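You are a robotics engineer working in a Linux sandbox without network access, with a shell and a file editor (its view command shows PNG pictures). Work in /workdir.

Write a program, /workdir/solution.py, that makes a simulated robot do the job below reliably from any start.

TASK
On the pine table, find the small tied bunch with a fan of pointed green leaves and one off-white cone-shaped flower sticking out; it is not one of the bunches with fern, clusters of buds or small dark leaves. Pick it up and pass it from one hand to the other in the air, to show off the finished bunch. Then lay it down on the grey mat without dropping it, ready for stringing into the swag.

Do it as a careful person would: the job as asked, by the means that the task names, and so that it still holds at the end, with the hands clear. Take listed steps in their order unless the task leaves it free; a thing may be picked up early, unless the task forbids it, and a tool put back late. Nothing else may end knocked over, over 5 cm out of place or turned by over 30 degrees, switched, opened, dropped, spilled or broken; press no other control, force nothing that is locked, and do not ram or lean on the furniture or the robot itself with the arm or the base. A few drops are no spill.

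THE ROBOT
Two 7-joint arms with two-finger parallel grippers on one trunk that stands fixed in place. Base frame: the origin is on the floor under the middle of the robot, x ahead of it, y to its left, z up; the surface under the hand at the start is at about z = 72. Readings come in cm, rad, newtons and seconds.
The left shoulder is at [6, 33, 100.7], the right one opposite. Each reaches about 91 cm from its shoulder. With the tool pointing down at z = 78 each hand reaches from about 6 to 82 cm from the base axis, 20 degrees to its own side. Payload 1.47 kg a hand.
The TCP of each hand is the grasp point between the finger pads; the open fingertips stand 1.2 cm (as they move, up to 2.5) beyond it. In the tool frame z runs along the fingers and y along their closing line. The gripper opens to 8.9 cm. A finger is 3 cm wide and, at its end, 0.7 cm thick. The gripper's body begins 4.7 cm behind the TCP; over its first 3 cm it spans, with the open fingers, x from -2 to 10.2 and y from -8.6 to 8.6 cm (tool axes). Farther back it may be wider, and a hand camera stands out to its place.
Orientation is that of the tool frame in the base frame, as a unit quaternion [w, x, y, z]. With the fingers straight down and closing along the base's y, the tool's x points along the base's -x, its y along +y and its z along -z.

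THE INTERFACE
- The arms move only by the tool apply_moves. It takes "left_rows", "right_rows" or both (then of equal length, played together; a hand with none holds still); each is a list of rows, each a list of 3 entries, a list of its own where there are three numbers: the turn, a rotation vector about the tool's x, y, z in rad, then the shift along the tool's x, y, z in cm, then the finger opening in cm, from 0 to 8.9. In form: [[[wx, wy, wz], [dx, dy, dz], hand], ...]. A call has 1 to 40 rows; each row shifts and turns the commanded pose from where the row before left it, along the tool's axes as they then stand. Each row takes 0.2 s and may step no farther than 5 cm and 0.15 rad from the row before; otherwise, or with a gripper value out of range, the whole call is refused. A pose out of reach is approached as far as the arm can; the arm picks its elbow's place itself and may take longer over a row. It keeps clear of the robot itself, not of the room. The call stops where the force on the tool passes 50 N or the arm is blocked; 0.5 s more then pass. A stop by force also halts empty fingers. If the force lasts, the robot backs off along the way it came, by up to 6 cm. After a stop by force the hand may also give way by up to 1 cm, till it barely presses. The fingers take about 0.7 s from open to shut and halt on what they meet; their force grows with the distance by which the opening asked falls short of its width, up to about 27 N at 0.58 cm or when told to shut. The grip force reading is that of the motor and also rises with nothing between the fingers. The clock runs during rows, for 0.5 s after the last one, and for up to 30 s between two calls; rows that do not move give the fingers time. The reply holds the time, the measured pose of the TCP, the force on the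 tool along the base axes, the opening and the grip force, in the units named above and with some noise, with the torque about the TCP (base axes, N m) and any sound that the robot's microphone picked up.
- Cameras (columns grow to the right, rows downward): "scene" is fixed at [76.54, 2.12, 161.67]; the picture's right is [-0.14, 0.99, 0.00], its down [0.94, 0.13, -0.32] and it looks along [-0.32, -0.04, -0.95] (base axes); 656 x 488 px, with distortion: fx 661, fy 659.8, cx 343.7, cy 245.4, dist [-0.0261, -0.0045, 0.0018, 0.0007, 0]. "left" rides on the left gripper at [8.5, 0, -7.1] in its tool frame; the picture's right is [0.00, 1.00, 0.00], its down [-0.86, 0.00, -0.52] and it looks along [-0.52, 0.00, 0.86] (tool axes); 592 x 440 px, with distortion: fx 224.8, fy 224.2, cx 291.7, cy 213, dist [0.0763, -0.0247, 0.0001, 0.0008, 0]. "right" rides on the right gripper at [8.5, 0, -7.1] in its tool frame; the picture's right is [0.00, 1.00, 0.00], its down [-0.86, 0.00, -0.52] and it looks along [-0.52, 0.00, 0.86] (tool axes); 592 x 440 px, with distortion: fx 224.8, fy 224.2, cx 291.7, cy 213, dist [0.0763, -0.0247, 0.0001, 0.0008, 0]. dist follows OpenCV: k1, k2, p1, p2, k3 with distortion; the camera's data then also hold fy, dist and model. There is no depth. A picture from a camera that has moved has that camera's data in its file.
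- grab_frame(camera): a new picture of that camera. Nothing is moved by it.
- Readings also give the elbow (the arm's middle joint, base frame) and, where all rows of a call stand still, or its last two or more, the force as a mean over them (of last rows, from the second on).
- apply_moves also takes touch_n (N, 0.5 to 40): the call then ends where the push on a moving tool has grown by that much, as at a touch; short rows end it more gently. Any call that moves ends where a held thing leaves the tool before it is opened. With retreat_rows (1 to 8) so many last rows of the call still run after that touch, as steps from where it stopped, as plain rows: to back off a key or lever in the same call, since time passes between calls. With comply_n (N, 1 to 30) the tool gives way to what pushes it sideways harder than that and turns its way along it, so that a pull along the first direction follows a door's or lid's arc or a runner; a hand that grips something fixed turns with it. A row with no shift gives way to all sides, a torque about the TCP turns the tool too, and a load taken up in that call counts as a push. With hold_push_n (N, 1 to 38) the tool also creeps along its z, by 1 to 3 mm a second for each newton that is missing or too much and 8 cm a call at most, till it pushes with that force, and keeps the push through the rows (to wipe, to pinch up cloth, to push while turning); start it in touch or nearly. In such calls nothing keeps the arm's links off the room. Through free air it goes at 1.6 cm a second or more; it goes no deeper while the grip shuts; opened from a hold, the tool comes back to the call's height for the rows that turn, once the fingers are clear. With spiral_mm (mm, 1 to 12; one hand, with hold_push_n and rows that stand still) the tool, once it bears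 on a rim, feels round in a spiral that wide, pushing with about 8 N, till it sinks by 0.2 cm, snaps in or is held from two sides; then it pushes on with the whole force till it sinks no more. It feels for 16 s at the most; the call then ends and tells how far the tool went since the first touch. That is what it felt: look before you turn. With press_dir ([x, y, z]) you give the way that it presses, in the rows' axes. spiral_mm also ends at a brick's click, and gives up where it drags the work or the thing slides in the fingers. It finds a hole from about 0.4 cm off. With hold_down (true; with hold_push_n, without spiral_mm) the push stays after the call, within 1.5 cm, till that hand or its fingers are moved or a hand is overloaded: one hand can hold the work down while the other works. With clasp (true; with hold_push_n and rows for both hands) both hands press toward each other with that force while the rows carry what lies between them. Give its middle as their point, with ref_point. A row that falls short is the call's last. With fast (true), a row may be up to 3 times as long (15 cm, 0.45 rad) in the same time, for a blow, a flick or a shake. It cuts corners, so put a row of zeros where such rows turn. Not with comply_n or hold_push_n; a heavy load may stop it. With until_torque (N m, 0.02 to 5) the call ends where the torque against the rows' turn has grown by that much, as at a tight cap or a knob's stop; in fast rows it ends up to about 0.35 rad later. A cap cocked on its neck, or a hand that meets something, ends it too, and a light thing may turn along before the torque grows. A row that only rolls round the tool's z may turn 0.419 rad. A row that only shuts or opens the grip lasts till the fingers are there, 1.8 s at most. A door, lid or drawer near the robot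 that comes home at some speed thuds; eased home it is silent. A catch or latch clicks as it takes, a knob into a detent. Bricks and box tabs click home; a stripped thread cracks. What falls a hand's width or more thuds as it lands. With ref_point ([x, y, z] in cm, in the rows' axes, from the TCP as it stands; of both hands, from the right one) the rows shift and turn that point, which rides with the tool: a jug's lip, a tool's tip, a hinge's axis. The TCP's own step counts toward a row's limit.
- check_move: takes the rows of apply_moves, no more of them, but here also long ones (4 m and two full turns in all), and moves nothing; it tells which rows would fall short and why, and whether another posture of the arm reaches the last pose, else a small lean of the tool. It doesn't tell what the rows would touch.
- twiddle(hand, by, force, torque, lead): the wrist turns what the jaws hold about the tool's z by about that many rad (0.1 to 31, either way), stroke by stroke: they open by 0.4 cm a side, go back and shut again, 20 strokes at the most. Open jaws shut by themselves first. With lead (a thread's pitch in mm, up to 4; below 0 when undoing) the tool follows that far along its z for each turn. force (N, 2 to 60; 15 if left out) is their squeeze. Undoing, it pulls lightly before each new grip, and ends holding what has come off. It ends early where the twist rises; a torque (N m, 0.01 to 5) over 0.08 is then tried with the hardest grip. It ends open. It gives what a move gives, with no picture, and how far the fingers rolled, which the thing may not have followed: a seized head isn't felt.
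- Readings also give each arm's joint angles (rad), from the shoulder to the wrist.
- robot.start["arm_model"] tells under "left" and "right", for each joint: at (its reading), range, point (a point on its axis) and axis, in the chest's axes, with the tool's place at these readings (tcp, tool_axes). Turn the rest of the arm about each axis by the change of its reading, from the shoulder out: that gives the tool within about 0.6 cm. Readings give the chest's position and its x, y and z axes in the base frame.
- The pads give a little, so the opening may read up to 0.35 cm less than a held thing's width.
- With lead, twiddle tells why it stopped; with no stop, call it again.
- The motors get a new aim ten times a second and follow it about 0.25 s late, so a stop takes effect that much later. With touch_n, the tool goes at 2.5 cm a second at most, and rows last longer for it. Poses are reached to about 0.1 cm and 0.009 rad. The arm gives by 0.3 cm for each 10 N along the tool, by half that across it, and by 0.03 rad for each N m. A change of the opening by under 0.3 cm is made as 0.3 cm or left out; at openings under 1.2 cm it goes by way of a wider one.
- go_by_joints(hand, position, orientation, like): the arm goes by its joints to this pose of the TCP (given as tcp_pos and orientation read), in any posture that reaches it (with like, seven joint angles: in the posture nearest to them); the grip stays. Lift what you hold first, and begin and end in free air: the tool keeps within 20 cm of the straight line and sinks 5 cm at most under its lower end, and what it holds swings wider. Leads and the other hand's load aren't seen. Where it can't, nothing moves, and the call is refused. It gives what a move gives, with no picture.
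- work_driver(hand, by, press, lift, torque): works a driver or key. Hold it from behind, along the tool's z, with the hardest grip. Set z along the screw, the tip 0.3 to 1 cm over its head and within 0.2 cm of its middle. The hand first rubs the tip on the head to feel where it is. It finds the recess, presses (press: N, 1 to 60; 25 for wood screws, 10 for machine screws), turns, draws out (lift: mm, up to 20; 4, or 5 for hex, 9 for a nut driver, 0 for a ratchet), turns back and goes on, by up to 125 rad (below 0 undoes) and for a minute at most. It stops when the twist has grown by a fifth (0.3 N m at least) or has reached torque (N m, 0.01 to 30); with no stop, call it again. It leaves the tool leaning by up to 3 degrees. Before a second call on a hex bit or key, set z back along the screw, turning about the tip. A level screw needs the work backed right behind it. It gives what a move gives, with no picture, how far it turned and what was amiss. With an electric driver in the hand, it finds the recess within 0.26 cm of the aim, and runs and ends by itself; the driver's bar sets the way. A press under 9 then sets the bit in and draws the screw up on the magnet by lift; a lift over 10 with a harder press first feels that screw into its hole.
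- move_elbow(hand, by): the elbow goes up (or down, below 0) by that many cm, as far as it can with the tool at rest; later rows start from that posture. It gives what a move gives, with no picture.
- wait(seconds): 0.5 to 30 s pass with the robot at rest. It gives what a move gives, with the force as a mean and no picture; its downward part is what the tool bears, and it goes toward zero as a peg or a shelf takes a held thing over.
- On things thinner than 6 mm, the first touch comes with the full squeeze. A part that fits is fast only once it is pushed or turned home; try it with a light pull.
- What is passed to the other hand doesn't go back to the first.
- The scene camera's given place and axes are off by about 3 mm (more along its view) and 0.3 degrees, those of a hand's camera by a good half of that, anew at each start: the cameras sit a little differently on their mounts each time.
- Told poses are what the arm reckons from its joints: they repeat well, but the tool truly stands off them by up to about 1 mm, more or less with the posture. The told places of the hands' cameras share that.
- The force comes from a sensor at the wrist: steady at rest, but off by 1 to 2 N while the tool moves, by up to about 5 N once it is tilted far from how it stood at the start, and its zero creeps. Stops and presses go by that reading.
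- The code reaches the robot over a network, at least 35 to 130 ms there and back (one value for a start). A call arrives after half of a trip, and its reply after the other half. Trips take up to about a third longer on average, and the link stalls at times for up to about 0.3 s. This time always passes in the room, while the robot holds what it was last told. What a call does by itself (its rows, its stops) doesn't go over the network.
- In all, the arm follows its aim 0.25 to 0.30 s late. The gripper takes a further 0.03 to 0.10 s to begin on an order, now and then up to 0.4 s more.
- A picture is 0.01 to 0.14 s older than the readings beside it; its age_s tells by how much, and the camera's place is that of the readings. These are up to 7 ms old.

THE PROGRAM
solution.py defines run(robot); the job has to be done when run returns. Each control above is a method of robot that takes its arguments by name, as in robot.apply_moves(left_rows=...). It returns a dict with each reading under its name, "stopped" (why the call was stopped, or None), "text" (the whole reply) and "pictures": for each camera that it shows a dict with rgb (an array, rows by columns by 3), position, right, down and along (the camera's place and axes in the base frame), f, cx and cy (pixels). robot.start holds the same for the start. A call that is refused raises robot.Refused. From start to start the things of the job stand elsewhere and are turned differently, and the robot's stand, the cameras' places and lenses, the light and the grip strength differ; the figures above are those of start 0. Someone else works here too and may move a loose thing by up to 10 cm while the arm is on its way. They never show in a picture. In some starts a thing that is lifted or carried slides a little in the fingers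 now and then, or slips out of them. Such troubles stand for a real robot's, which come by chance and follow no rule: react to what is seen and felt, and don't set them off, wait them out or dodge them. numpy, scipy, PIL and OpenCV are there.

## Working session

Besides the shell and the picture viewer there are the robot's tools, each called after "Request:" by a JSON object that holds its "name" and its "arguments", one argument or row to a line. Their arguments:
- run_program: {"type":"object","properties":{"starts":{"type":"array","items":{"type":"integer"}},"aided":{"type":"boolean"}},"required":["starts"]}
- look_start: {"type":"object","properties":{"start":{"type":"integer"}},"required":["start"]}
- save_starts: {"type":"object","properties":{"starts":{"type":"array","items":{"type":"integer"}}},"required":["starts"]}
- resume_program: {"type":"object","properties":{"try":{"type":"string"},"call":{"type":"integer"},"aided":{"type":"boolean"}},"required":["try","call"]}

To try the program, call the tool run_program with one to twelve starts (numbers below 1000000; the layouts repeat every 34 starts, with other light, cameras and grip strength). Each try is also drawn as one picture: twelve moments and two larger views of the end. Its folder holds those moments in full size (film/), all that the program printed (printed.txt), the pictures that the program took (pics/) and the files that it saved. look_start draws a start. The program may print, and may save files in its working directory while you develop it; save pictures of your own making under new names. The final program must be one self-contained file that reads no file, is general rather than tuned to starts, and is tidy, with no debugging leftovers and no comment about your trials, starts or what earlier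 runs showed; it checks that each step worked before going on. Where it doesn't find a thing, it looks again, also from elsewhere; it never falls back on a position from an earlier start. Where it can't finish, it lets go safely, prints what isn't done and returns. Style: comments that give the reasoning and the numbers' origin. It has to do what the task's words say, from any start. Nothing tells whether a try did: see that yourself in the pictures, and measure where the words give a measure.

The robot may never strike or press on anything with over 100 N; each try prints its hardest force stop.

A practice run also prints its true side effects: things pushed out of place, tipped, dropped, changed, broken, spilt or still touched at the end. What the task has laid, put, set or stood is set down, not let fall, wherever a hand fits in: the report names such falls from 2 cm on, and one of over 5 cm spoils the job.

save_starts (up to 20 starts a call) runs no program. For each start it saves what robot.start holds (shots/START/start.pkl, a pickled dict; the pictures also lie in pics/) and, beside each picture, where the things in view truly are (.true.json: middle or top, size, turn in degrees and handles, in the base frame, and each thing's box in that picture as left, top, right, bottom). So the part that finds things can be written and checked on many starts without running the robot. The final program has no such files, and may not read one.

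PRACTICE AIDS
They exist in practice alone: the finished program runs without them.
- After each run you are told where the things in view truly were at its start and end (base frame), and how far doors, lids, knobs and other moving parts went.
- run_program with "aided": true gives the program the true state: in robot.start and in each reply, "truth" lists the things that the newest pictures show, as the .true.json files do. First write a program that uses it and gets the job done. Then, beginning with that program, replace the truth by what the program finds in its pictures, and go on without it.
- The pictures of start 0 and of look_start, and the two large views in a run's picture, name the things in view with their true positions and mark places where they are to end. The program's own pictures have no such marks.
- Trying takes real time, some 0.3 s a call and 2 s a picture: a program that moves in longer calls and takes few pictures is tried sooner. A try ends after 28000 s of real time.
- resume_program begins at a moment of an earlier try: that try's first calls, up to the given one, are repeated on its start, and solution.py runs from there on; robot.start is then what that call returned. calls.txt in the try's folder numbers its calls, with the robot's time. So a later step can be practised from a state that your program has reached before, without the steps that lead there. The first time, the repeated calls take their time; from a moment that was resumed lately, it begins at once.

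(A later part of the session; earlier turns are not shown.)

Request:
{"name": "run_program", "arguments": {
  "starts": [20,21,22,23,24,25,26,27,28,29,30,31]
}}

```text
start 20: the program ran to its end; ended at 104 s after 74 calls; force stops 0; side effects: none; picture: runs/022_start20/film.png
truly, at the start (base frame, cm): white hop bunch middle [70.6, -23.8, 72.5], turned -35.0 degrees; silicone glue mat middle [61.6, 19.1, 72.6], turned 135.0 degrees; willow leaf spray of the white hop bunch middle [70.8, -29.7, 72.9], turned to -0.4 degrees (shut 0.0, open 30.0); main spray of the white hop bunch middle [70.1, -29.3, 72.4], turned to 0.8 degrees (shut 0.0, open 30.0); white hop spray of the white hop bunch middle [76.7, -30.4, 73.2], turned to -0.7 degrees (shut 0.0, open 30.0); short piece of twine middle [58.3, -7.3, 72.1]; short fern sprig middle [74.3, -3.5, 72.2], turned 135.0 degrees; wire nippers middle [91.1, -29.1, 72.5], turned 108.0 degrees; dark eucalyptus bunch middle [73.9, 25.0, 73.4], turned 135.0 degrees; nippers handle middle [93.9, -29.1, 72.6], turned to -0.0 degrees (shut 0.0, open 10.0); twine offcut middle [85.1, -6.7, 72.1]
truly, at the end (base frame, cm): white hop bunch middle [61.8, 23.2, 73.4], turned -82.0 degrees; silicone glue mat middle [61.7, 19.1, 72.6], turned 135.0 degrees; main spray of the white hop bunch middle [57.4, 19.8, 73.0], turned to 0.4 degrees (shut 0.0, open 30.0); willow leaf spray of the white hop bunch middle [57.6, 19.0, 73.6], turned to 0.0 degrees (shut 0.0, open 30.0)
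truly, parts that move: willow leaf spray of the white hop bunch turns from 0 (shut) to 30 (open) degrees: -0.4 at the start, -2.3 to 0 on the way, 0 at the end; main spray of the white hop bunch turns from 0 (shut) to 30 (open) degrees: 0.8 at the start, -1.3 to 0.9 on the way, 0.4 at the end; white hop spray of the white hop bunch turns from 0 (shut) to 30 (open) degrees: -0.7 at the start, -2.5 to 2 on the way, -1 at the end; nippers handle turns from 0 (shut) to 10 (open) degrees: -0 at the start, -0 to -0 on the way, -0 at the end; leaf rosette of the leaf rosette bunch turns from 0 (shut) to 30 (open) degrees: -1 at the start, -1 to -1 on the way, -1 at the end; white heather spray of the leaf rosette bunch turns from 0 (shut) to 30 (open) degrees: -0 at the start, -0 to -0 on the way, -0 at the end; white bud spray of the snowberry bunch turns from 0 (shut) to 30 (open) degrees: 0.5 at the start, 0.5 to 0.5 on the way, 0.5 at the end; second white bud spray of the snowberry bunch turns from 0 (shut) to 30 (open) degrees: -3.8 at the start, -3.8 to -3.8 on the way, -3.8 at the end
Done: the bunch was passed from hand to hand and lies on the mat.

start 21: the program ran to its end; ended at 101 s after 73 calls; force stops 0; side effects: none; picture: runs/022_start21/film.png
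truly, at the start (base frame, cm): white hop bunch middle [72.3, -32.7, 72.5], turned -44.0 degrees; silicone glue mat middle [54.5, 19.1, 72.6], turned 135.0 degrees; main spray of the white hop bunch middle [71.0, -38.2, 72.4], turned to 0.8 degrees (shut 0.0, open 30.0); willow leaf spray of the white hop bunch middle [71.6, -38.7, 72.9], turned to -0.4 degrees (shut 0.0, open 30.0); short piece of twine middle [51.2, -7.3, 72.1]; short fern sprig middle [67.2, -3.5, 72.2], turned 135.0 degrees; white hop spray of the white hop bunch middle [77.4, -40.3, 73.2], turned to -0.7 degrees (shut 0.0, open 30.0); wire nippers middle [84.0, -29.1, 72.5], turned 108.0 degrees; twine offcut middle [78.1, -6.7, 72.1]; nippers handle middle [86.9, -29.1, 72.6], turned to -0.0 degrees (shut 0.0, open 10.0); dark eucalyptus bunch middle [66.8, 25.0, 73.4], turned 135.0 degrees; dark eucalyptus spray of the dark eucalyptus bunch middle [70.1, 28.1, 73.6], turned to -2.0 degrees (shut 0.0, open 30.0); main spray of the dark eucalyptus bunch middle [72.3, 30.5, 72.9], turned to -0.0 degrees (shut 0.0, open 30.0)
truly, at the end (base frame, cm): white hop bunch middle [54.6, 23.2, 73.4], turned -83.0 degrees; silicone glue mat middle [54.6, 19.1, 72.6], turned 135.0 degrees; main spray of the white hop bunch middle [50.2, 19.8, 73.0], turned to 0.4 degrees (shut 0.0, open 30.0); willow leaf spray of the white hop bunch middle [50.3, 19.0, 73.6], turned to -0.1 degrees (shut 0.0, open 30.0); white hop spray of the white hop bunch middle [53.7, 14.1, 73.7], turned to -0.9 degrees (shut 0.0, open 30.0); dark eucalyptus spray of the dark eucalyptus bunch middle [70.2, 28.1, 73.6], turned to -2.0 degrees (shut 0.0, open 30.0); dark eucalyptus bunch middle [66.9, 24.9, 73.4], turned 135.0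 degrees; main spray of the dark eucalyptus bunch middle [72.3, 30.5, 72.9], turned to -0.0 degrees (shut 0.0, open 30.0)
truly, parts that move: main spray of the white hop bunch turns from 0 (shut) to 30 (open) degrees: 0.8 at the start, -1.3 to 0.9 on the way, 0.4 at the end; willow leaf spray of the white hop bunch turns from 0 (shut) to 30 (open) degrees: -0.4 at the start, -2.3 to -0 on the way, -0.1 at the end; white hop spray of the white hop bunch turns from 0 (shut) to 30 (open) degrees: -0.7 at the start, -2.5 to 2 on the way, -0.9 at the end; nippers handle turns from 0 (shut) to 10 (open) degrees: -0 at the start, -0 to -0 on the way, -0 at the end; dark eucalyptus spray of the dark eucalyptus bunch turns from 0 (shut) to 30 (open) degrees: -2 at the start, -2 to -2 on the way, -2 at the end; main spray of the dark eucalyptus bunch turns from 0 (shut) to 30 (open) degrees: -0 at the start, -0.1 to -0 on the way, -0 at the end; leaf rosette of the leaf rosette bunch turns from 0 (shut) to 30 (open) degrees: -1 at the start, -1 to -1 on the way, -1 at the end; tip of the white heather sprig turns from 0 (shut) to 30 (open) degrees: -0.1 at the start, -0.1 to -0.1 on the way, -0.1 at the end
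Done: the bunch was passed from hand to hand and lies on the mat.

start 22: the program ran to its end; ended at 213 s after 157 calls; force stops 0; side effects: none; picture: runs/022_start22/film.png
truly, at the start (base frame, cm): white hop bunch middle [61.2, -27.2, 72.6], turned -175.0 degrees; silicone glue mat middle [54.5, 19.1, 72.6], turned 135.0 degrees; white hop spray of the white hop bunch middle [52.2, -26.1, 72.6], turned to -2.4 degrees (shut 0.0, open 30.0); willow leaf spray of the white hop bunch middle [57.2, -22.8, 73.0], turned to -0.3 degrees (shut 0.0, open 30.0); main spray of the white hop bunch middle [58.0, -22.6, 72.6], turned to 2.0 degrees (shut 0.0, open 30.0); dark eucalyptus bunch middle [66.8, 25.0, 73.4], turned 135.0 degrees; dark eucalyptus spray of the dark eucalyptus bunch middle [70.1, 28.1, 73.6], turned to -2.0 degrees (shut 0.0, open 30.0); short piece of twine middle [51.2, -7.3, 72.1]; main spray of the dark eucalyptus bunch middle [72.3, 30.5, 72.9], turned to -0.0 degrees (shut 0.0, open 30.0); short fern sprig middle [67.2, -3.5, 72.2], turned 135.0 degrees; bead fern bunch middle [78.2, 16.3, 72.6], turned 135.0 degrees; white bud spray of the bead fern bunch middle [81.5, 21.0, 73.9], turned to -4.5 degrees (shut 0.0, open 30.0); bead fern spray of the bead fern bunch middle [83.9, 19.4, 73.1], turned to -3.1 degrees (shut 0.0, open 30.0); main spray of the bead fern bunch middle [86.0, 20.5, 72.6], turned to 1.1 degrees (shut 0.0, open 30.0); twine offcut middle [78.1, -6.7, 72.1]; wire nippers middle [84.0, -29.1, 72.5], turned 108.0 degrees
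truly, at the end (base frame, cm): white hop bunch middle [54.4, 23.1, 73.4], turned -83.0 degrees; silicone glue mat middle [54.6, 19.1, 72.6], turned 135.0 degrees; main spray of the white hop bunch middle [49.9, 19.7, 73.0], turned to 0.4 degrees (shut 0.0, open 30.0); willow leaf spray of the white hop bunch middle [50.1, 19.0, 73.6], turned to -0.1 degrees (shut 0.0, open 30.0); white hop spray of the white hop bunch middle [53.4, 14.0, 73.7], turned to -1.0 degrees (shut 0.0, open 30.0); dark eucalyptus spray of the dark eucalyptus bunch middle [70.2, 28.1, 73.6], turned to -2.0 degrees (shut 0.0, open 30.0); dark eucalyptus bunch middle [66.9, 24.9, 73.4], turned 135.0 degrees; main spray of the dark eucalyptus bunch middle [72.3, 30.5, 72.9], turned to -0.0 degrees (shut 0.0, open 30.0)
truly, parts that move: white hop spray of the white hop bunch turns from 0 (shut) to 30 (open) degrees: -2.4 at the start, -2.9 to 2.1 on the way, -1 at the end; willow leaf spray of the white hop bunch turns from 0 (shut) to 30 (open) degrees: -0.3 at the start, -2.3 to 0.2 on the way, -0.1 at the end; main spray of the white hop bunch turns from 0 (shut) to 30 (open) degrees: 2 at the start, -1.3 to 2.1 on the way, 0.4 at the end; dark eucalyptus spray of the dark eucalyptus bunch turns from 0 (shut) to 30 (open) degrees: -2 at the start, -2 to -2 on the way, -2 at the end; main spray of the dark eucalyptus bunch turns from 0 (shut) to 30 (open) degrees: -0 at the start, -0.1 to -0 on the way, -0 at the end; white bud spray of the bead fern bunch turns from 0 (shut) to 30 (open) degrees: -4.5 at the start, -4.5 to -4.5 on the way, -4.5 at the end; bead fern spray of the bead fern bunch turns from 0 (shut) to 30 (open) degrees: -3.1 at the start, -3.1 to -3.1 on the way, -3.1 at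 the end; main spray of the bead fern bunch turns from 0 (shut) to 30 (open) degrees: 1.1 at the start, 1.1 to 1.1 on the way, 1.1 at the end
Trying again: the fingers didn't close on the flower
Trying again: the fingers didn't close on the flower
Trying again: the fingers didn't close on the flower
Trying again: the fingers didn't close on the flower
Trying again: the fingers didn't close on the flower
Trying again: the fingers didn't close on the flower
Trying again: the fingers didn't close on the flower
Done: the bunch was passed from hand to hand and lies on the mat.

start 23: the program ran to its end; ended at 66 s after 51 calls; force stops 0; side effects: none; picture: runs/022_start23/film.png
truly, at the start (base frame, cm): white hop bunch middle [72.2, -19.6, 72.5], turned -108.0 degrees; silicone glue mat middle [54.5, 19.1, 72.6], turned 135.0 degrees; dark eucalyptus bunch middle [66.8, 25.0, 73.4], turned 135.0 degrees; dark eucalyptus spray of the dark eucalyptus bunch middle [70.1, 28.1, 73.6], turned to -2.0 degrees (shut 0.0, open 30.0); main spray of the dark eucalyptus bunch middle [72.3, 30.5, 72.9], turned to -0.0 degrees (shut 0.0, open 30.0); short piece of twine middle [51.2, -7.3, 72.1]; short fern sprig middle [67.2, -3.5, 72.2], turned 135.0 degrees; bead fern bunch middle [78.2, 16.3, 72.6], turned 135.0 degrees; white bud spray of the bead fern bunch middle [81.5, 21.0, 73.9], turned to -4.5 degrees (shut 0.0, open 30.0); bead fern spray of the bead fern bunch middle [83.9, 19.4, 73.1], turned to -3.1 degrees (shut 0.0, open 30.0); main spray of the bead fern bunch middle [86.0, 20.5, 72.6], turned to 1.1 degrees (shut 0.0, open 30.0); twine offcut middle [78.1, -6.7, 72.1]
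truly, at the end (base frame, cm): white hop bunch middle [54.7, 23.3, 73.4], turned -82.0 degrees; silicone glue mat middle [54.6, 19.0, 72.6], turned 135.0 degrees; main spray of the white hop bunch middle [50.3, 19.8, 73.0], turned to 0.4 degrees (shut 0.0, open 30.0); willow leaf spray of the white hop bunch middle [50.4, 19.1, 73.6], turned to 0.0 degrees (shut 0.0, open 30.0); white hop spray of the white hop bunch middle [53.9, 14.2, 73.7], turned to -1.0 degrees (shut 0.0, open 30.0); dark eucalyptus spray of the dark eucalyptus bunch middle [70.1, 28.0, 73.6], turned to -2.0 degrees (shut 0.0, open 30.0); dark eucalyptus bunch middle [66.9, 24.8, 73.4], turned 136.0 degrees; main spray of the dark eucalyptus bunch middle [72.2, 30.5, 72.9], turned to -0.0 degrees (shut 0.0, open 30.0)
truly, parts that move: dark eucalyptus spray of the dark eucalyptus bunch turns from 0 (shut) to 30 (open) degrees: -2 at the start, -2 to -2 on the way, -2 at the end; main spray of the dark eucalyptus bunch turns from 0 (shut) to 30 (open) degrees: -0 at the start, -0.1 to -0 on the way, -0 at the end; white bud spray of the bead fern bunch turns from 0 (shut) to 30 (open) degrees: -4.5 at the start, -4.5 to -4.5 on the way, -4.5 at the end; bead fern spray of the bead fern bunch turns from 0 (shut) to 30 (open) degrees: -3.1 at the start, -3.1 to -3.1 on the way, -3.1 at the end; main spray of the bead fern bunch turns from 0 (shut) to 30 (open) degrees: 1.1 at the start, 1.1 to 1.1 on the way, 1.1 at the end; white hop spray of the white hop bunch turns from 0 (shut) to 30 (open) degrees: -1.1 at the start, -2.5 to 2 on the way, -1 at the end; willow leaf spray of the white hop bunch turns from 0 (shut) to 30 (open) degrees: 0.1 at the start, -2.3 to 0.1 on the way, 0 at the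 end; main spray of the white hop bunch turns from 0 (shut) to 30 (open) degrees: 0.4 at the start, -1.3 to 0.4 on the way, 0.4 at the end
Done: the bunch was passed from hand to hand and lies on the mat.

start 24: the program ran to its end; ended at 75 s after 56 calls; force stops 0; side effects: none; picture: runs/022_start24/film.png
truly, at the start (base frame, cm): white hop bunch middle [36.6, -55.9, 72.5], turned 26.0 degrees; silicone glue mat middle [52.0, -20.0, 72.6], turned 90.0 degrees; willow leaf spray of the white hop bunch middle [41.9, -58.6, 73.0], turned to 0.1 degrees (shut 0.0, open 30.0); main spray of the white hop bunch middle [41.3, -59.0, 72.4], turned to 0.3 degrees (shut 0.0, open 30.0); white hop spray of the white hop bunch middle [45.4, -53.7, 73.2], turned to -0.8 degrees (shut 0.0, open 30.0); short fern sprig middle [45.0, -45.0, 72.2], turned 90.0 degrees; twine offcut middle [50.5, -54.9, 72.1]; dark eucalyptus bunch middle [64.9, -24.6, 73.4], turned 90.0 degrees; dark eucalyptus spray of the dark eucalyptus bunch middle [69.4, -24.7, 73.6], turned to -2.0 degrees (shut 0.0, open 30.0); short piece of twine middle [31.1, -36.3, 72.1]; main spray of the dark eucalyptus bunch middle [72.7, -24.5, 72.9], turned to -0.0 degrees (shut 0.0, open 30.0); wire nippers middle [38.8, -75.0, 72.5], turned 63.0 degrees; nippers handle middle [40.9, -77.0, 72.6], turned to -0.0 degrees (shut 0.0, open 10.0); snowberry bunch middle [59.7, -67.9, 73.0], turned 90.0 degrees; second white bud spray of the snowberry bunch middle [63.6, -68.6, 74.3], turned to -3.8 degrees (shut 0.0, open 30.0); white bud spray of the snowberry bunch middle [62.1, -70.8, 73.9], turned to 0.5 degrees (shut 0.0, open 30.0)
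truly, at the end (base frame, cm): white hop bunch middle [50.1, -15.5, 73.1], turned -39.0 degrees; silicone glue mat middle [52.0, -20.0, 72.6], turned 90.0 degrees; wire nippers middle [38.8, -75.0, 72.5], turned 63.0 degrees; nippers handle middle [40.9, -77.0, 72.6], turned to -0.0 degrees (shut 0.0, open 10.0); twine offcut middle [50.6, -55.0, 72.1]; short fern sprig middle [45.0, -45.0, 72.2], turned 90.0 degrees; short piece of twine middle [31.1, -36.3, 72.1]; leaf rosette of the leaf rosette bunch middle [52.9, -82.8, 74.9], turned to -1.0 degrees (shut 0.0, open 30.0); snowberry bunch middle [59.7, -67.9, 73.0], turned 90.0 degrees; white bud spray of the snowberry bunch middle [62.1, -70.8, 73.9], turned to 0.5 degrees (shut 0.0, open 30.0); second white bud spray of the snowberry bunch middle [63.6, -68.6, 74.3], turned to -3.8 degrees (shut 0.0, open 30.0); leaf rosette bunch middle [50.2, -81.1, 73.1], turned 90.0 degrees
truly, parts that move: willow leaf spray of the white hop bunch turns from 0 (shut) to 30 (open) degrees: 0.1 at the start, -2.3 to 0.1 on the way, -0.1 at the end; main spray of the white hop bunch turns from 0 (shut) to 30 (open) degrees: 0.3 at the start, -1.3 to 0.4 on the way, 0.4 at the end; white hop spray of the white hop bunch turns from 0 (shut) to 30 (open) degrees: -0.8 at the start, -2.6 to 2 on the way, -1 at the end; dark eucalyptus spray of the dark eucalyptus bunch turns from 0 (shut) to 30 (open) degrees: -2 at the start, -2 to -2 on the way, -2 at the end; main spray of the dark eucalyptus bunch turns from 0 (shut) to 30 (open) degrees: -0 at the start, -0 to -0 on the way, -0 at the end; nippers handle turns from 0 (shut) to 10 (open) degrees: -0 at the start, -0 to -0 on the way, -0 at the end; second white bud spray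 of the snowberry bunch turns from 0 (shut) to 30 (open) degrees: -3.8 at the start, -3.8 to -3.8 on the way, -3.8 at the end; white bud spray of the snowberry bunch turns from 0 (shut) to 30 (open) degrees: 0.5 at the start, 0.5 to 0.5 on the way, 0.5 at the end
Done: the bunch was passed from hand to hand and lies on the mat.

start 25: the program ran to its end; ended at 73 s after 51 calls; force stops 0; side effects: none; picture: runs/022_start25/film.png
truly, at the start (base frame, cm): white hop bunch middle [57.4, -17.1, 72.5], turned 49.0 degrees; silicone glue mat middle [54.5, 19.1, 72.6], turned 135.0 degrees; short piece of twine middle [51.2, -7.3, 72.1]; dark eucalyptus bunch middle [66.8, 25.0, 73.4], turned 135.0 degrees; dark eucalyptus spray of the dark eucalyptus bunch middle [70.1, 28.1, 73.6], turned to -2.0 degrees (shut 0.0, open 30.0); willow leaf spray of the white hop bunch middle [63.3, -17.6, 73.0], turned to 0.1 degrees (shut 0.0, open 30.0); main spray of the white hop bunch middle [62.9, -18.1, 72.4], turned to 0.4 degrees (shut 0.0, open 30.0); white hop spray of the white hop bunch middle [64.7, -11.7, 73.2], turned to -1.1 degrees (shut 0.0, open 30.0); main spray of the dark eucalyptus bunch middle [72.3, 30.5, 72.9], turned to -0.0 degrees (shut 0.0, open 30.0); short fern sprig middle [67.2, -3.5, 72.2], turned 135.0 degrees; bead fern bunch middle [78.2, 16.3, 72.6], turned 135.0 degrees; white bud spray of the bead fern bunch middle [81.5, 21.0, 73.9], turned to -4.5 degrees (shut 0.0, open 30.0); bead fern spray of the bead fern bunch middle [83.9, 19.4, 73.1], turned to -3.1 degrees (shut 0.0, open 30.0)
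truly, at the end (base frame, cm): white hop bunch middle [54.8, 23.1, 73.4], turned -84.0 degrees; silicone glue mat middle [54.6, 19.0, 72.6], turned 135.0 degrees; main spray of the white hop bunch middle [50.3, 19.8, 73.0], turned to 0.4 degrees (shut 0.0, open 30.0); willow leaf spray of the white hop bunch middle [50.5, 19.1, 73.6], turned to 0.1 degrees (shut 0.0, open 30.0); white hop spray of the white hop bunch middle [53.8, 14.1, 73.7], turned to -1.1 degrees (shut 0.0, open 30.0); dark eucalyptus spray of the dark eucalyptus bunch middle [70.1, 28.0, 73.6], turned to -2.0 degrees (shut 0.0, open 30.0); dark eucalyptus bunch middle [66.9, 24.8, 73.4], turned 136.0 degrees; main spray of the dark eucalyptus bunch middle [72.2, 30.5, 72.9], turned to -0.0 degrees (shut 0.0, open 30.0)
truly, parts that move: dark eucalyptus spray of the dark eucalyptus bunch turns from 0 (shut) to 30 (open) degrees: -2 at the start, -2 to -2 on the way, -2 at the end; willow leaf spray of the white hop bunch turns from 0 (shut) to 30 (open) degrees: 0.1 at the start, -2.3 to 0.1 on the way, 0.1 at the end; main spray of the white hop bunch turns from 0 (shut) to 30 (open) degrees: 0.4 at the start, -1.3 to 0.4 on the way, 0.4 at the end; white hop spray of the white hop bunch turns from 0 (shut) to 30 (open) degrees: -1.1 at the start, -2.4 to 2.9 on the way, -1.1 at the end; main spray of the dark eucalyptus bunch turns from 0 (shut) to 30 (open) degrees: -0 at the start, -0.1 to -0 on the way, -0 at the end; white bud spray of the bead fern bunch turns from 0 (shut) to 30 (open) degrees: -4.5 at the start, -4.5 to -4.5 on the way, -4.5 at the end; bead fern spray of the bead fern bunch turns from 0 (shut) to 30 (open) degrees: -3.1 at the start, -3.1 to -3.1 on the way, -3.1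 at the end; nippers handle turns from 0 (shut) to 10 (open) degrees: -0 at the start, -0 to -0 on the way, -0 at the end
Done: the bunch was passed from hand to hand and lies on the mat.

start 26: the program ran to its end; ended at 74 s after 56 calls; force stops 0; side effects: none; picture: runs/022_start26/film.png
truly, at the start (base frame, cm): white hop bunch middle [61.7, -11.0, 72.5], turned 55.0 degrees; silicone glue mat middle [58.0, 22.6, 72.6], turned 135.0 degrees; willow leaf spray of the white hop bunch middle [67.7, -10.8, 73.0], turned to 0.1 degrees (shut 0.0, open 30.0); main spray of the white hop bunch middle [67.3, -11.4, 72.4], turned to 0.3 degrees (shut 0.0, open 30.0); white hop spray of the white hop bunch middle [68.4, -4.8, 73.2], turned to -0.8 degrees (shut 0.0, open 30.0); short piece of twine middle [54.7, -3.7, 72.1]; short fern sprig middle [70.7, 0.0, 72.2], turned 135.0 degrees; dark eucalyptus bunch middle [70.3, 28.5, 73.4], turned 135.0 degrees; wire nippers middle [87.5, -25.6, 72.5], turned 108.0 degrees; dark eucalyptus spray of the dark eucalyptus bunch middle [73.7, 31.6, 73.6], turned to -2.0 degrees (shut 0.0, open 30.0); nippers handle middle [90.4, -25.5, 72.6], turned to -0.0 degrees (shut 0.0, open 10.0); twine offcut middle [81.6, -3.1, 72.1]; main spray of the dark eucalyptus bunch middle [75.8, 34.0, 72.9], turned to -0.0 degrees (shut 0.0, open 30.0)
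truly, at the end (base frame, cm): white hop bunch middle [58.3, 18.5, 73.1], turned 96.0 degrees; silicone glue mat middle [58.0, 22.6, 72.6], turned 135.0 degrees
truly, parts that move: willow leaf spray of the white hop bunch turns from 0 (shut) to 30 (open) degrees: 0.1 at the start, -2.3 to 0.2 on the way, -0.2 at the end; main spray of the white hop bunch turns from 0 (shut) to 30 (open) degrees: 0.3 at the start, -1.3 to 0.4 on the way, 0.4 at the end; white hop spray of the white hop bunch turns from 0 (shut) to 30 (open) degrees: -0.8 at the start, -2.6 to 2 on the way, -0.9 at the end; dark eucalyptus spray of the dark eucalyptus bunch turns from 0 (shut) to 30 (open) degrees: -2 at the start, -2 to -2 on the way, -2 at the end; nippers handle turns from 0 (shut) to 10 (open) degrees: -0 at the start, -0 to -0 on the way, -0 at the end; main spray of the dark eucalyptus bunch turns from 0 (shut) to 30 (open) degrees: -0 at the start, -0 to -0 on the way, -0 at the end; second white bud spray of the snowberry bunch turns from 0 (shut) to 30 (open) degrees: -3.8 at the start, -3.8 to -3.8 on the way, -3.8 at the end; white bud spray of the bead fern bunch turns from 0 (shut) to 30 (open) degrees: -4.5 at the start, -4.5 to -4.5 on the way, -4.5 at the end
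Done: the bunch was passed from hand to hand and lies on the mat.

start 27: the program ran to its end; ended at 105 s after 73 calls; force stops 0; side effects: none; picture: runs/022_start27/film.png
truly, at the start (base frame, cm): white hop bunch middle [69.9, -21.3, 72.5], turned -19.0 degrees; silicone glue mat middle [54.5, 19.1, 72.6], turned 135.0 degrees; dark eucalyptus bunch middle [66.8, 25.0, 73.4], turned 135.0 degrees; dark eucalyptus spray of the dark eucalyptus bunch middle [70.1, 28.1, 73.6], turned to -2.0 degrees (shut 0.0, open 30.0); short piece of twine middle [51.2, -7.3, 72.1]; willow leaf spray of the white hop bunch middle [71.8, -26.9, 73.0], turned to 0.1 degrees (shut 0.0, open 30.0); main spray of the white hop bunch middle [71.1, -26.8, 72.4], turned to 0.4 degrees (shut 0.0, open 30.0); main spray of the dark eucalyptus bunch middle [72.3, 30.5, 72.9], turned to -0.0 degrees (shut 0.0, open 30.0); short fern sprig middle [67.2, -3.5, 72.2], turned 135.0 degrees; white hop spray of the white hop bunch middle [77.7, -26.0, 73.2], turned to -1.1 degrees (shut 0.0, open 30.0); bead fern bunch middle [78.2, 16.3, 72.6], turned 135.0 degrees; white bud spray of the bead fern bunch middle [81.5, 21.0, 73.9], turned to -4.5 degrees (shut 0.0, open 30.0); bead fern spray of the bead fern bunch middle [83.9, 19.4, 73.1], turned to -3.1 degrees (shut 0.0, open 30.0); twine offcut middle [78.1, -6.7, 72.1]; wire nippers middle [84.0, -29.1, 72.5], turned 108.0 degrees; main spray of the bead fern bunch middle [86.0, 20.5, 72.6], turned to 1.1 degrees (shut 0.0, open 30.0)
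truly, at the end (base frame, cm): white hop bunch middle [54.5, 23.2, 73.4], turned -81.0 degrees; silicone glue mat middle [54.6, 19.1, 72.6], turned 135.0 degrees; main spray of the white hop bunch middle [50.3, 19.7, 73.0], turned to 0.4 degrees (shut 0.0, open 30.0); willow leaf spray of the white hop bunch middle [50.4, 18.9, 73.6], turned to -0.0 degrees (shut 0.0, open 30.0); white hop spray of the white hop bunch middle [54.0, 14.2, 73.7], turned to -0.9 degrees (shut 0.0, open 30.0); dark eucalyptus spray of the dark eucalyptus bunch middle [70.2, 28.1, 73.6], turned to -2.0 degrees (shut 0.0, open 30.0); dark eucalyptus bunch middle [66.9, 24.9, 73.4], turned 135.0 degrees; main spray of the dark eucalyptus bunch middle [72.3, 30.5, 72.9], turned to -0.0 degrees (shut 0.0, open 30.0)
truly, parts that move: dark eucalyptus spray of the dark eucalyptus bunch turns from 0 (shut) to 30 (open) degrees: -2 at the start, -2 to -2 on the way, -2 at the end; willow leaf spray of the white hop bunch turns from 0 (shut) to 30 (open) degrees: 0.1 at the start, -2.3 to 0.1 on the way, -0 at the end; main spray of the white hop bunch turns from 0 (shut) to 30 (open) degrees: 0.4 at the start, -1.3 to 0.4 on the way, 0.4 at the end; main spray of the dark eucalyptus bunch turns from 0 (shut) to 30 (open) degrees: -0 at the start, -0.1 to -0 on the way, -0 at the end; white hop spray of the white hop bunch turns from 0 (shut) to 30 (open) degrees: -1.1 at the start, -2.6 to 2.1 on the way, -0.9 at the end; white bud spray of the bead fern bunch turns from 0 (shut) to 30 (open) degrees: -4.5 at the start, -4.5 to -4.5 on the way, -4.5 at the end; bead fern spray of the bead fern bunch turns from 0 (shut) to 30 (open) degrees: -3.1 at the start, -3.1 to -3.1 on the way, -3.1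 at the end; main spray of the bead fern bunch turns from 0 (shut) to 30 (open) degrees: 1.1 at the start, 1.1 to 1.1 on the way, 1.1 at the end
Done: the bunch was passed from hand to hand and lies on the mat.

start 28: the program ran to its end; ended at 92 s after 61 calls; force stops 0; side effects: none; picture: runs/022_start28/film.png
truly, at the start (base frame, cm): white hop bunch middle [86.6, -18.0, 72.5], turned -108.0 degrees; silicone glue mat middle [65.1, 15.6, 72.6], turned 135.0 degrees; dark eucalyptus bunch middle [77.4, 21.4, 73.4], turned 135.0 degrees; dark eucalyptus spray of the dark eucalyptus bunch middle [80.7, 24.5, 73.6], turned to -2.0 degrees (shut 0.0, open 30.0); short piece of twine middle [61.8, -10.8, 72.1]; main spray of the dark eucalyptus bunch middle [82.9, 27.0, 72.9], turned to -0.0 degrees (shut 0.0, open 30.0); willow leaf spray of the white hop bunch middle [81.0, -19.9, 73.0], turned to 0.1 degrees (shut 0.0, open 30.0); white hop spray of the white hop bunch middle [82.0, -25.9, 73.2], turned to -1.1 degrees (shut 0.0, open 30.0); short fern sprig middle [77.8, -7.1, 72.2], turned 135.0 degrees; main spray of the white hop bunch middle [81.2, -19.2, 72.4], turned to 0.4 degrees (shut 0.0, open 30.0)
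truly, at the end (base frame, cm): white hop bunch middle [65.2, 19.8, 73.4], turned -85.0 degrees; silicone glue mat middle [65.2, 15.5, 72.6], turned 135.0 degrees; willow leaf spray of the white hop bunch middle [60.8, 15.9, 73.6], turned to -0.1 degrees (shut 0.0, open 30.0); main spray of the white hop bunch middle [60.7, 16.6, 73.0], turned to 0.4 degrees (shut 0.0, open 30.0); white hop spray of the white hop bunch middle [64.1, 10.8, 73.7], turned to -1.0 degrees (shut 0.0, open 30.0); short piece of twine middle [61.8, -10.8, 72.1]
truly, parts that move: dark eucalyptus spray of the dark eucalyptus bunch turns from 0 (shut) to 30 (open) degrees: -2 at the start, -2 to -2 on the way, -2 at the end; main spray of the dark eucalyptus bunch turns from 0 (shut) to 30 (open) degrees: -0 at the start, -0.1 to -0 on the way, -0 at the end; willow leaf spray of the white hop bunch turns from 0 (shut) to 30 (open) degrees: 0.1 at the start, -2.3 to 0.1 on the way, -0.1 at the end; white hop spray of the white hop bunch turns from 0 (shut) to 30 (open) degrees: -1.1 at the start, -2.6 to 2.4 on the way, -1 at the end; main spray of the white hop bunch turns from 0 (shut) to 30 (open) degrees: 0.4 at the start, -1.3 to 0.4 on the way, 0.4 at the end; nippers handle turns from 0 (shut) to 10 (open) degrees: -0 at the start, -0 to -0 on the way, -0 at the end; leaf rosette of the leaf rosette bunch turns from 0 (shut) to 30 (open) degrees: -1 at the start, -1 to -1 on the way, -1 at the end; white bud spray of the snowberry bunch turns from 0 (shut) to 30 (open) degrees: 0.5 at the start, 0.5 to 0.5 on the way, 0.5 at the end
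Done: the bunch was passed from hand to hand and lies on the mat.

start 29: the program ran to its end; ended at 76 s after 56 calls; force stops 0; side effects: none; picture: runs/022_start29/film.png
truly, at the start (base frame, cm): white hop bunch middle [39.2, -56.3, 72.5], turned -161.0 degrees; silicone glue mat middle [52.0, -20.0, 72.6], turned 90.0 degrees; white hop spray of the white hop bunch middle [30.2, -57.4, 73.2], turned to -1.1 degrees (shut 0.0, open 30.0); wire nippers middle [38.8, -75.0, 72.5], turned 63.0 degrees; nippers handle middle [40.9, -77.0, 72.6], turned to -0.0 degrees (shut 0.0, open 10.0); willow leaf spray of the white hop bunch middle [34.3, -53.0, 73.0], turned to 0.1 degrees (shut 0.0, open 30.0); main spray of the white hop bunch middle [34.9, -52.7, 72.4], turned to 0.4 degrees (shut 0.0, open 30.0); green florist wire middle [23.7, -98.0, 72.1]; dark eucalyptus bunch middle [64.9, -24.6, 73.4], turned 90.0 degrees; dark eucalyptus spray of the dark eucalyptus bunch middle [69.4, -24.7, 73.6], turned to -2.0 degrees (shut 0.0, open 30.0); twine tie middle [29.0, -98.4, 72.1]; white heather sprig middle [37.5, -96.3, 72.3], turned 90.0 degrees; main spray of the dark eucalyptus bunch middle [72.7, -24.5, 72.9], turned to -0.0 degrees (shut 0.0, open 30.0); white hop sprig middle [41.9, -94.0, 72.5], turned 90.0 degrees; leaf rosette of the leaf rosette bunch middle [52.9, -82.8, 74.9], turned to -1.0 degrees (shut 0.0, open 30.0); short piece of twine middle [31.1, -36.3, 72.1]
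truly, at the end (base frame, cm): white hop bunch middle [50.3, -15.9, 73.1], turned -38.0 degrees; silicone glue mat middle [52.0, -20.0, 72.6], turned 90.0 degrees; wire nippers middle [38.8, -75.0, 72.5], turned 63.0 degrees; nippers handle middle [40.9, -77.0, 72.6], turned to -0.0 degrees (shut 0.0, open 10.0); twine offcut middle [50.5, -54.9, 72.1]; short fern sprig middle [45.0, -45.0, 72.2], turned 90.0 degrees; short piece of twine middle [31.1, -36.3, 72.1]; leaf rosette of the leaf rosette bunch middle [52.9, -82.8, 74.9], turned to -1.0 degrees (shut 0.0, open 30.0); snowberry bunch middle [59.7, -67.9, 73.0], turned 90.0 degrees; white bud spray of the snowberry bunch middle [62.1, -70.8, 73.9], turned to 0.5 degrees (shut 0.0, open 30.0); second white bud spray of the snowberry bunch middle [63.6, -68.6, 74.3], turned to -3.8 degrees (shut 0.0, open 30.0); leaf rosette bunch middle [50.2, -81.1, 73.1], turned 90.0 degrees
truly, parts that move: white hop spray of the white hop bunch turns from 0 (shut) to 30 (open) degrees: -1.1 at the start, -2.6 to 2 on the way, -0.9 at the end; nippers handle turns from 0 (shut) to 10 (open) degrees: -0 at the start, -0 to -0 on the way, -0 at the end; willow leaf spray of the white hop bunch turns from 0 (shut) to 30 (open) degrees: 0.1 at the start, -2.3 to 0.1 on the way, -0.2 at the end; main spray of the white hop bunch turns from 0 (shut) to 30 (open) degrees: 0.4 at the start, -1.3 to 0.4 on the way, 0.4 at the end; dark eucalyptus spray of the dark eucalyptus bunch turns from 0 (shut) to 30 (open) degrees: -2 at the start, -2 to -2 on the way, -2 at the end; main spray of the dark eucalyptus bunch turns from 0 (shut) to 30 (open) degrees: -0 at the start, -0 to -0 on the way, -0 at the end; leaf rosette of the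 leaf rosette bunch turns from 0 (shut) to 30 (open) degrees: -1 at the start, -1 to -1 on the way, -1 at the end; white bud spray of the snowberry bunch turns from 0 (shut) to 30 (open) degrees: 0.5 at the start, 0.5 to 0.5 on the way, 0.5 at the end
Done: the bunch was passed from hand to hand and lies on the mat.

start 30: the program ran to its end; ended at 75 s after 51 calls; force stops 0; side effects: none; picture: runs/022_start30/film.png
truly, at the start (base frame, cm): white hop bunch middle [65.6, -17.1, 72.5], turned -17.0 degrees; silicone glue mat middle [54.5, 19.1, 72.6], turned 135.0 degrees; willow leaf spray of the white hop bunch middle [67.6, -22.7, 73.0], turned to 0.1 degrees (shut 0.0, open 30.0); main spray of the white hop bunch middle [66.9, -22.6, 72.4], turned to 0.4 degrees (shut 0.0, open 30.0); short piece of twine middle [51.2, -7.3, 72.1]; white hop spray of the white hop bunch middle [73.5, -21.6, 73.2], turned to -1.1 degrees (shut 0.0, open 30.0); short fern sprig middle [67.2, -3.5, 72.2], turned 135.0 degrees; dark eucalyptus bunch middle [66.8, 25.0, 73.4], turned 135.0 degrees; dark eucalyptus spray of the dark eucalyptus bunch middle [70.1, 28.1, 73.6], turned to -2.0 degrees (shut 0.0, open 30.0); twine offcut middle [78.1, -6.7, 72.1]; main spray of the dark eucalyptus bunch middle [72.3, 30.5, 72.9], turned to -0.0 degrees (shut 0.0, open 30.0); wire nippers middle [84.0, -29.1, 72.5], turned 108.0 degrees; nippers handle middle [86.9, -29.1, 72.6], turned to -0.0 degrees (shut 0.0, open 10.0); bead fern bunch middle [78.2, 16.3, 72.6], turned 135.0 degrees; white bud spray of the bead fern bunch middle [81.5, 21.0, 73.9], turned to -4.5 degrees (shut 0.0, open 30.0); bead fern spray of the bead fern bunch middle [83.9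, 19.4, 73.1], turned to -3.1 degrees (shut 0.0, open 30.0)
truly, at the end (base frame, cm): white hop bunch middle [54.6, 23.4, 73.4], turned -84.0 degrees; silicone glue mat middle [54.6, 19.0, 72.6], turned 135.0 degrees; main spray of the white hop bunch middle [50.1, 20.1, 73.0], turned to 0.5 degrees (shut 0.0, open 30.0); willow leaf spray of the white hop bunch middle [50.2, 19.4, 73.6], turned to 0.0 degrees (shut 0.0, open 30.0); white hop spray of the white hop bunch middle [53.5, 14.4, 73.7], turned to -0.9 degrees (shut 0.0, open 30.0); dark eucalyptus spray of the dark eucalyptus bunch middle [70.2, 28.0, 73.6], turned to -2.0 degrees (shut 0.0, open 30.0); dark eucalyptus bunch middle [66.9, 24.9, 73.4], turned 135.0 degrees; main spray of the dark eucalyptus bunch middle [72.3, 30.5, 72.9], turned to -0.0 degrees (shut 0.0, open 30.0)
truly, parts that move: willow leaf spray of the white hop bunch turns from 0 (shut) to 30 (open) degrees: 0.1 at the start, -2.3 to 0.1 on the way, 0 at the end; main spray of the white hop bunch turns from 0 (shut) to 30 (open) degrees: 0.4 at the start, -1.3 to 0.5 on the way, 0.5 at the end; white hop spray of the white hop bunch turns from 0 (shut) to 30 (open) degrees: -1.1 at the start, -2.6 to 2 on the way, -0.9 at the end; dark eucalyptus spray of the dark eucalyptus bunch turns from 0 (shut) to 30 (open) degrees: -2 at the start, -2 to -2 on the way, -2 at the end; main spray of the dark eucalyptus bunch turns from 0 (shut) to 30 (open) degrees: -0 at the start, -0.1 to -0 on the way, -0 at the end; nippers handle turns from 0 (shut) to 10 (open) degrees: -0 at the start, -0 to -0 on the way, -0 at the end; white bud spray of the bead fern bunch turns from 0 (shut) to 30 (open) degrees: -4.5 at the start, -4.5 to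 -4.5 on the way, -4.5 at the end; bead fern spray of the bead fern bunch turns from 0 (shut) to 30 (open) degrees: -3.1 at the start, -3.1 to -3.1 on the way, -3.1 at the end
Done: the bunch was passed from hand to hand and lies on the mat.

start 31: the program ran to its end; ended at 77 s after 52 calls; force stops 0; side effects: none; picture: runs/022_start31/film.png
truly, at the start (base frame, cm): white hop bunch middle [65.1, -21.9, 72.5], turned 88.0 degrees; silicone glue mat middle [61.6, 19.1, 72.6], turned 135.0 degrees; willow leaf spray of the white hop bunch middle [70.0, -18.6, 73.0], turned to 0.1 degrees (shut 0.0, open 30.0); dark eucalyptus bunch middle [73.9, 25.0, 73.4], turned 135.0 degrees; white hop spray of the white hop bunch middle [67.4, -13.2, 73.2], turned to -1.1 degrees (shut 0.0, open 30.0); main spray of the white hop bunch middle [70.0, -19.3, 72.4], turned to 0.4 degrees (shut 0.0, open 30.0); dark eucalyptus spray of the dark eucalyptus bunch middle [77.2, 28.1, 73.6], turned to -2.0 degrees (shut 0.0, open 30.0); short piece of twine middle [58.3, -7.3, 72.1]; main spray of the dark eucalyptus bunch middle [79.3, 30.5, 72.9], turned to -0.0 degrees (shut 0.0, open 30.0); short fern sprig middle [74.3, -3.5, 72.2], turned 135.0 degrees; bead fern bunch middle [85.2, 16.3, 72.6], turned 135.0 degrees; white bud spray of the bead fern bunch middle [88.5, 21.0, 73.9], turned to -4.5 degrees (shut 0.0, open 30.0); bead fern spray of the bead fern bunch middle [91.0, 19.4, 73.1], turned to -3.1 degrees (shut 0.0, open 30.0); twine offcut middle [85.1, -6.7, 72.1]; main spray of the bead fern bunch middle [93.0, 20.5, 72.6], turned to 1.1 degrees (shut 0.0, open 30.0); wire nippers middle [91.1, -29.1, 72.5], turned 108.0 degrees
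truly, at the end (base frame, cm): white hop bunch middle [61.9, 23.2, 73.4], turned -84.0 degrees; silicone glue mat middle [61.6, 19.1, 72.6], turned 135.0 degrees; main spray of the white hop bunch middle [57.4, 19.9, 73.0], turned to 0.4 degrees (shut 0.0, open 30.0); willow leaf spray of the white hop bunch middle [57.5, 19.2, 73.6], turned to -0.1 degrees (shut 0.0, open 30.0)
truly, parts that move: willow leaf spray of the white hop bunch turns from 0 (shut) to 30 (open) degrees: 0.1 at the start, -2.3 to 0.1 on the way, -0.1 at the end; white hop spray of the white hop bunch turns from 0 (shut) to 30 (open) degrees: -1.1 at the start, -2.5 to 2 on the way, -0.9 at the end; main spray of the white hop bunch turns from 0 (shut) to 30 (open) degrees: 0.4 at the start, -1.3 to 0.4 on the way, 0.4 at the end; dark eucalyptus spray of the dark eucalyptus bunch turns from 0 (shut) to 30 (open) degrees: -2 at the start, -2 to -2 on the way, -2 at the end; main spray of the dark eucalyptus bunch turns from 0 (shut) to 30 (open) degrees: -0 at the start, -0.1 to -0 on the way, -0 at the end; white bud spray of the bead fern bunch turns from 0 (shut) to 30 (open) degrees: -4.5 at the start, -4.5 to -4.5 on the way, -4.5 at the end; bead fern spray of the bead fern bunch turns from 0 (shut) to 30 (open) degrees: -3.1 at the start, -3.1 to -3.1 on the way, -3.1 at the end; main spray of the bead fern bunch turns from 0 (shut) to 30 (open) degrees: 1.1 at the start, 1.1 to 1.1 on the way, 1.1 at the end
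Done: the bunch was passed from hand to hand and lies on the mat.
```

```bash
cd /workdir; ls; ls runs | tail -20; ls runs/022_start22; cat runs/022_start22/printed.txt; cat dev/mk.sh dev/tr.sh; wc -l src/*
```

```text
__pycache__
dev
pics
runs
shots
solution.py
src
start0
view
020_start691
020_start698
021_start1
021_start11
021_start13
021_start16
021_start2
021_start9
022_start20
022_start21
022_start22
022_start23
022_start24
022_start25
022_start26
022_start27
022_start28
022_start29
022_start30
022_start31
calls.txt
film
film.png
pics
printed.txt
solution.py
Trying again: the fingers didn't close on the flower
Trying again: the fingers didn't close on the flower
Trying again: the fingers didn't close on the flower
Trying again: the fingers didn't close on the flower
Trying again: the fingers didn't close on the flower
Trying again: the fingers didn't close on the flower
Trying again: the fingers didn't close on the flower
Done: the bunch was passed from hand to hand and lies on the mat.
#!/bin/bash
cd /workdir
case $1 in
 aided) cat src/a_geom.py src/b_rig.py src/c_view.py src/d_model.py src/e_chart.py dev/aided_fit.py src/g_plan.py src/h_job.py dev/logwrap.py > solution.py;;
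 log) cat src/[a-h]_*.py dev/logwrap.py $2 > solution.py;;
 final) cat src/[a-h]_*.py > solution.py;;
esac
python -m py_compile solution.py
#!/bin/bash
# noteworthy lines of the traces of run $1
for d in $(ls -d /workdir/runs/$1_start* | sort -V); do echo "== $(basename $d) $(tail -1 $d/trace.txt | cut -c1-40)"; grep -E "SLID|BENT|INJECT|MOVED|MAT|Trying|Not done|REFUSED|check|carry/swing|STOP|FIT|bring_nearer/carry" $d/trace.txt | grep -vE "set_down/move.*STOP the force on the tool changed" | cut -c1-190; done
  134 src/a_geom.py
  181 src/b_rig.py
   54 src/c_view.py
   73 src/d_model.py
  110 src/e_chart.py
  112 src/f_fit.py
  239 src/g_plan.py
  378 src/h_job.py
 1281 total
```

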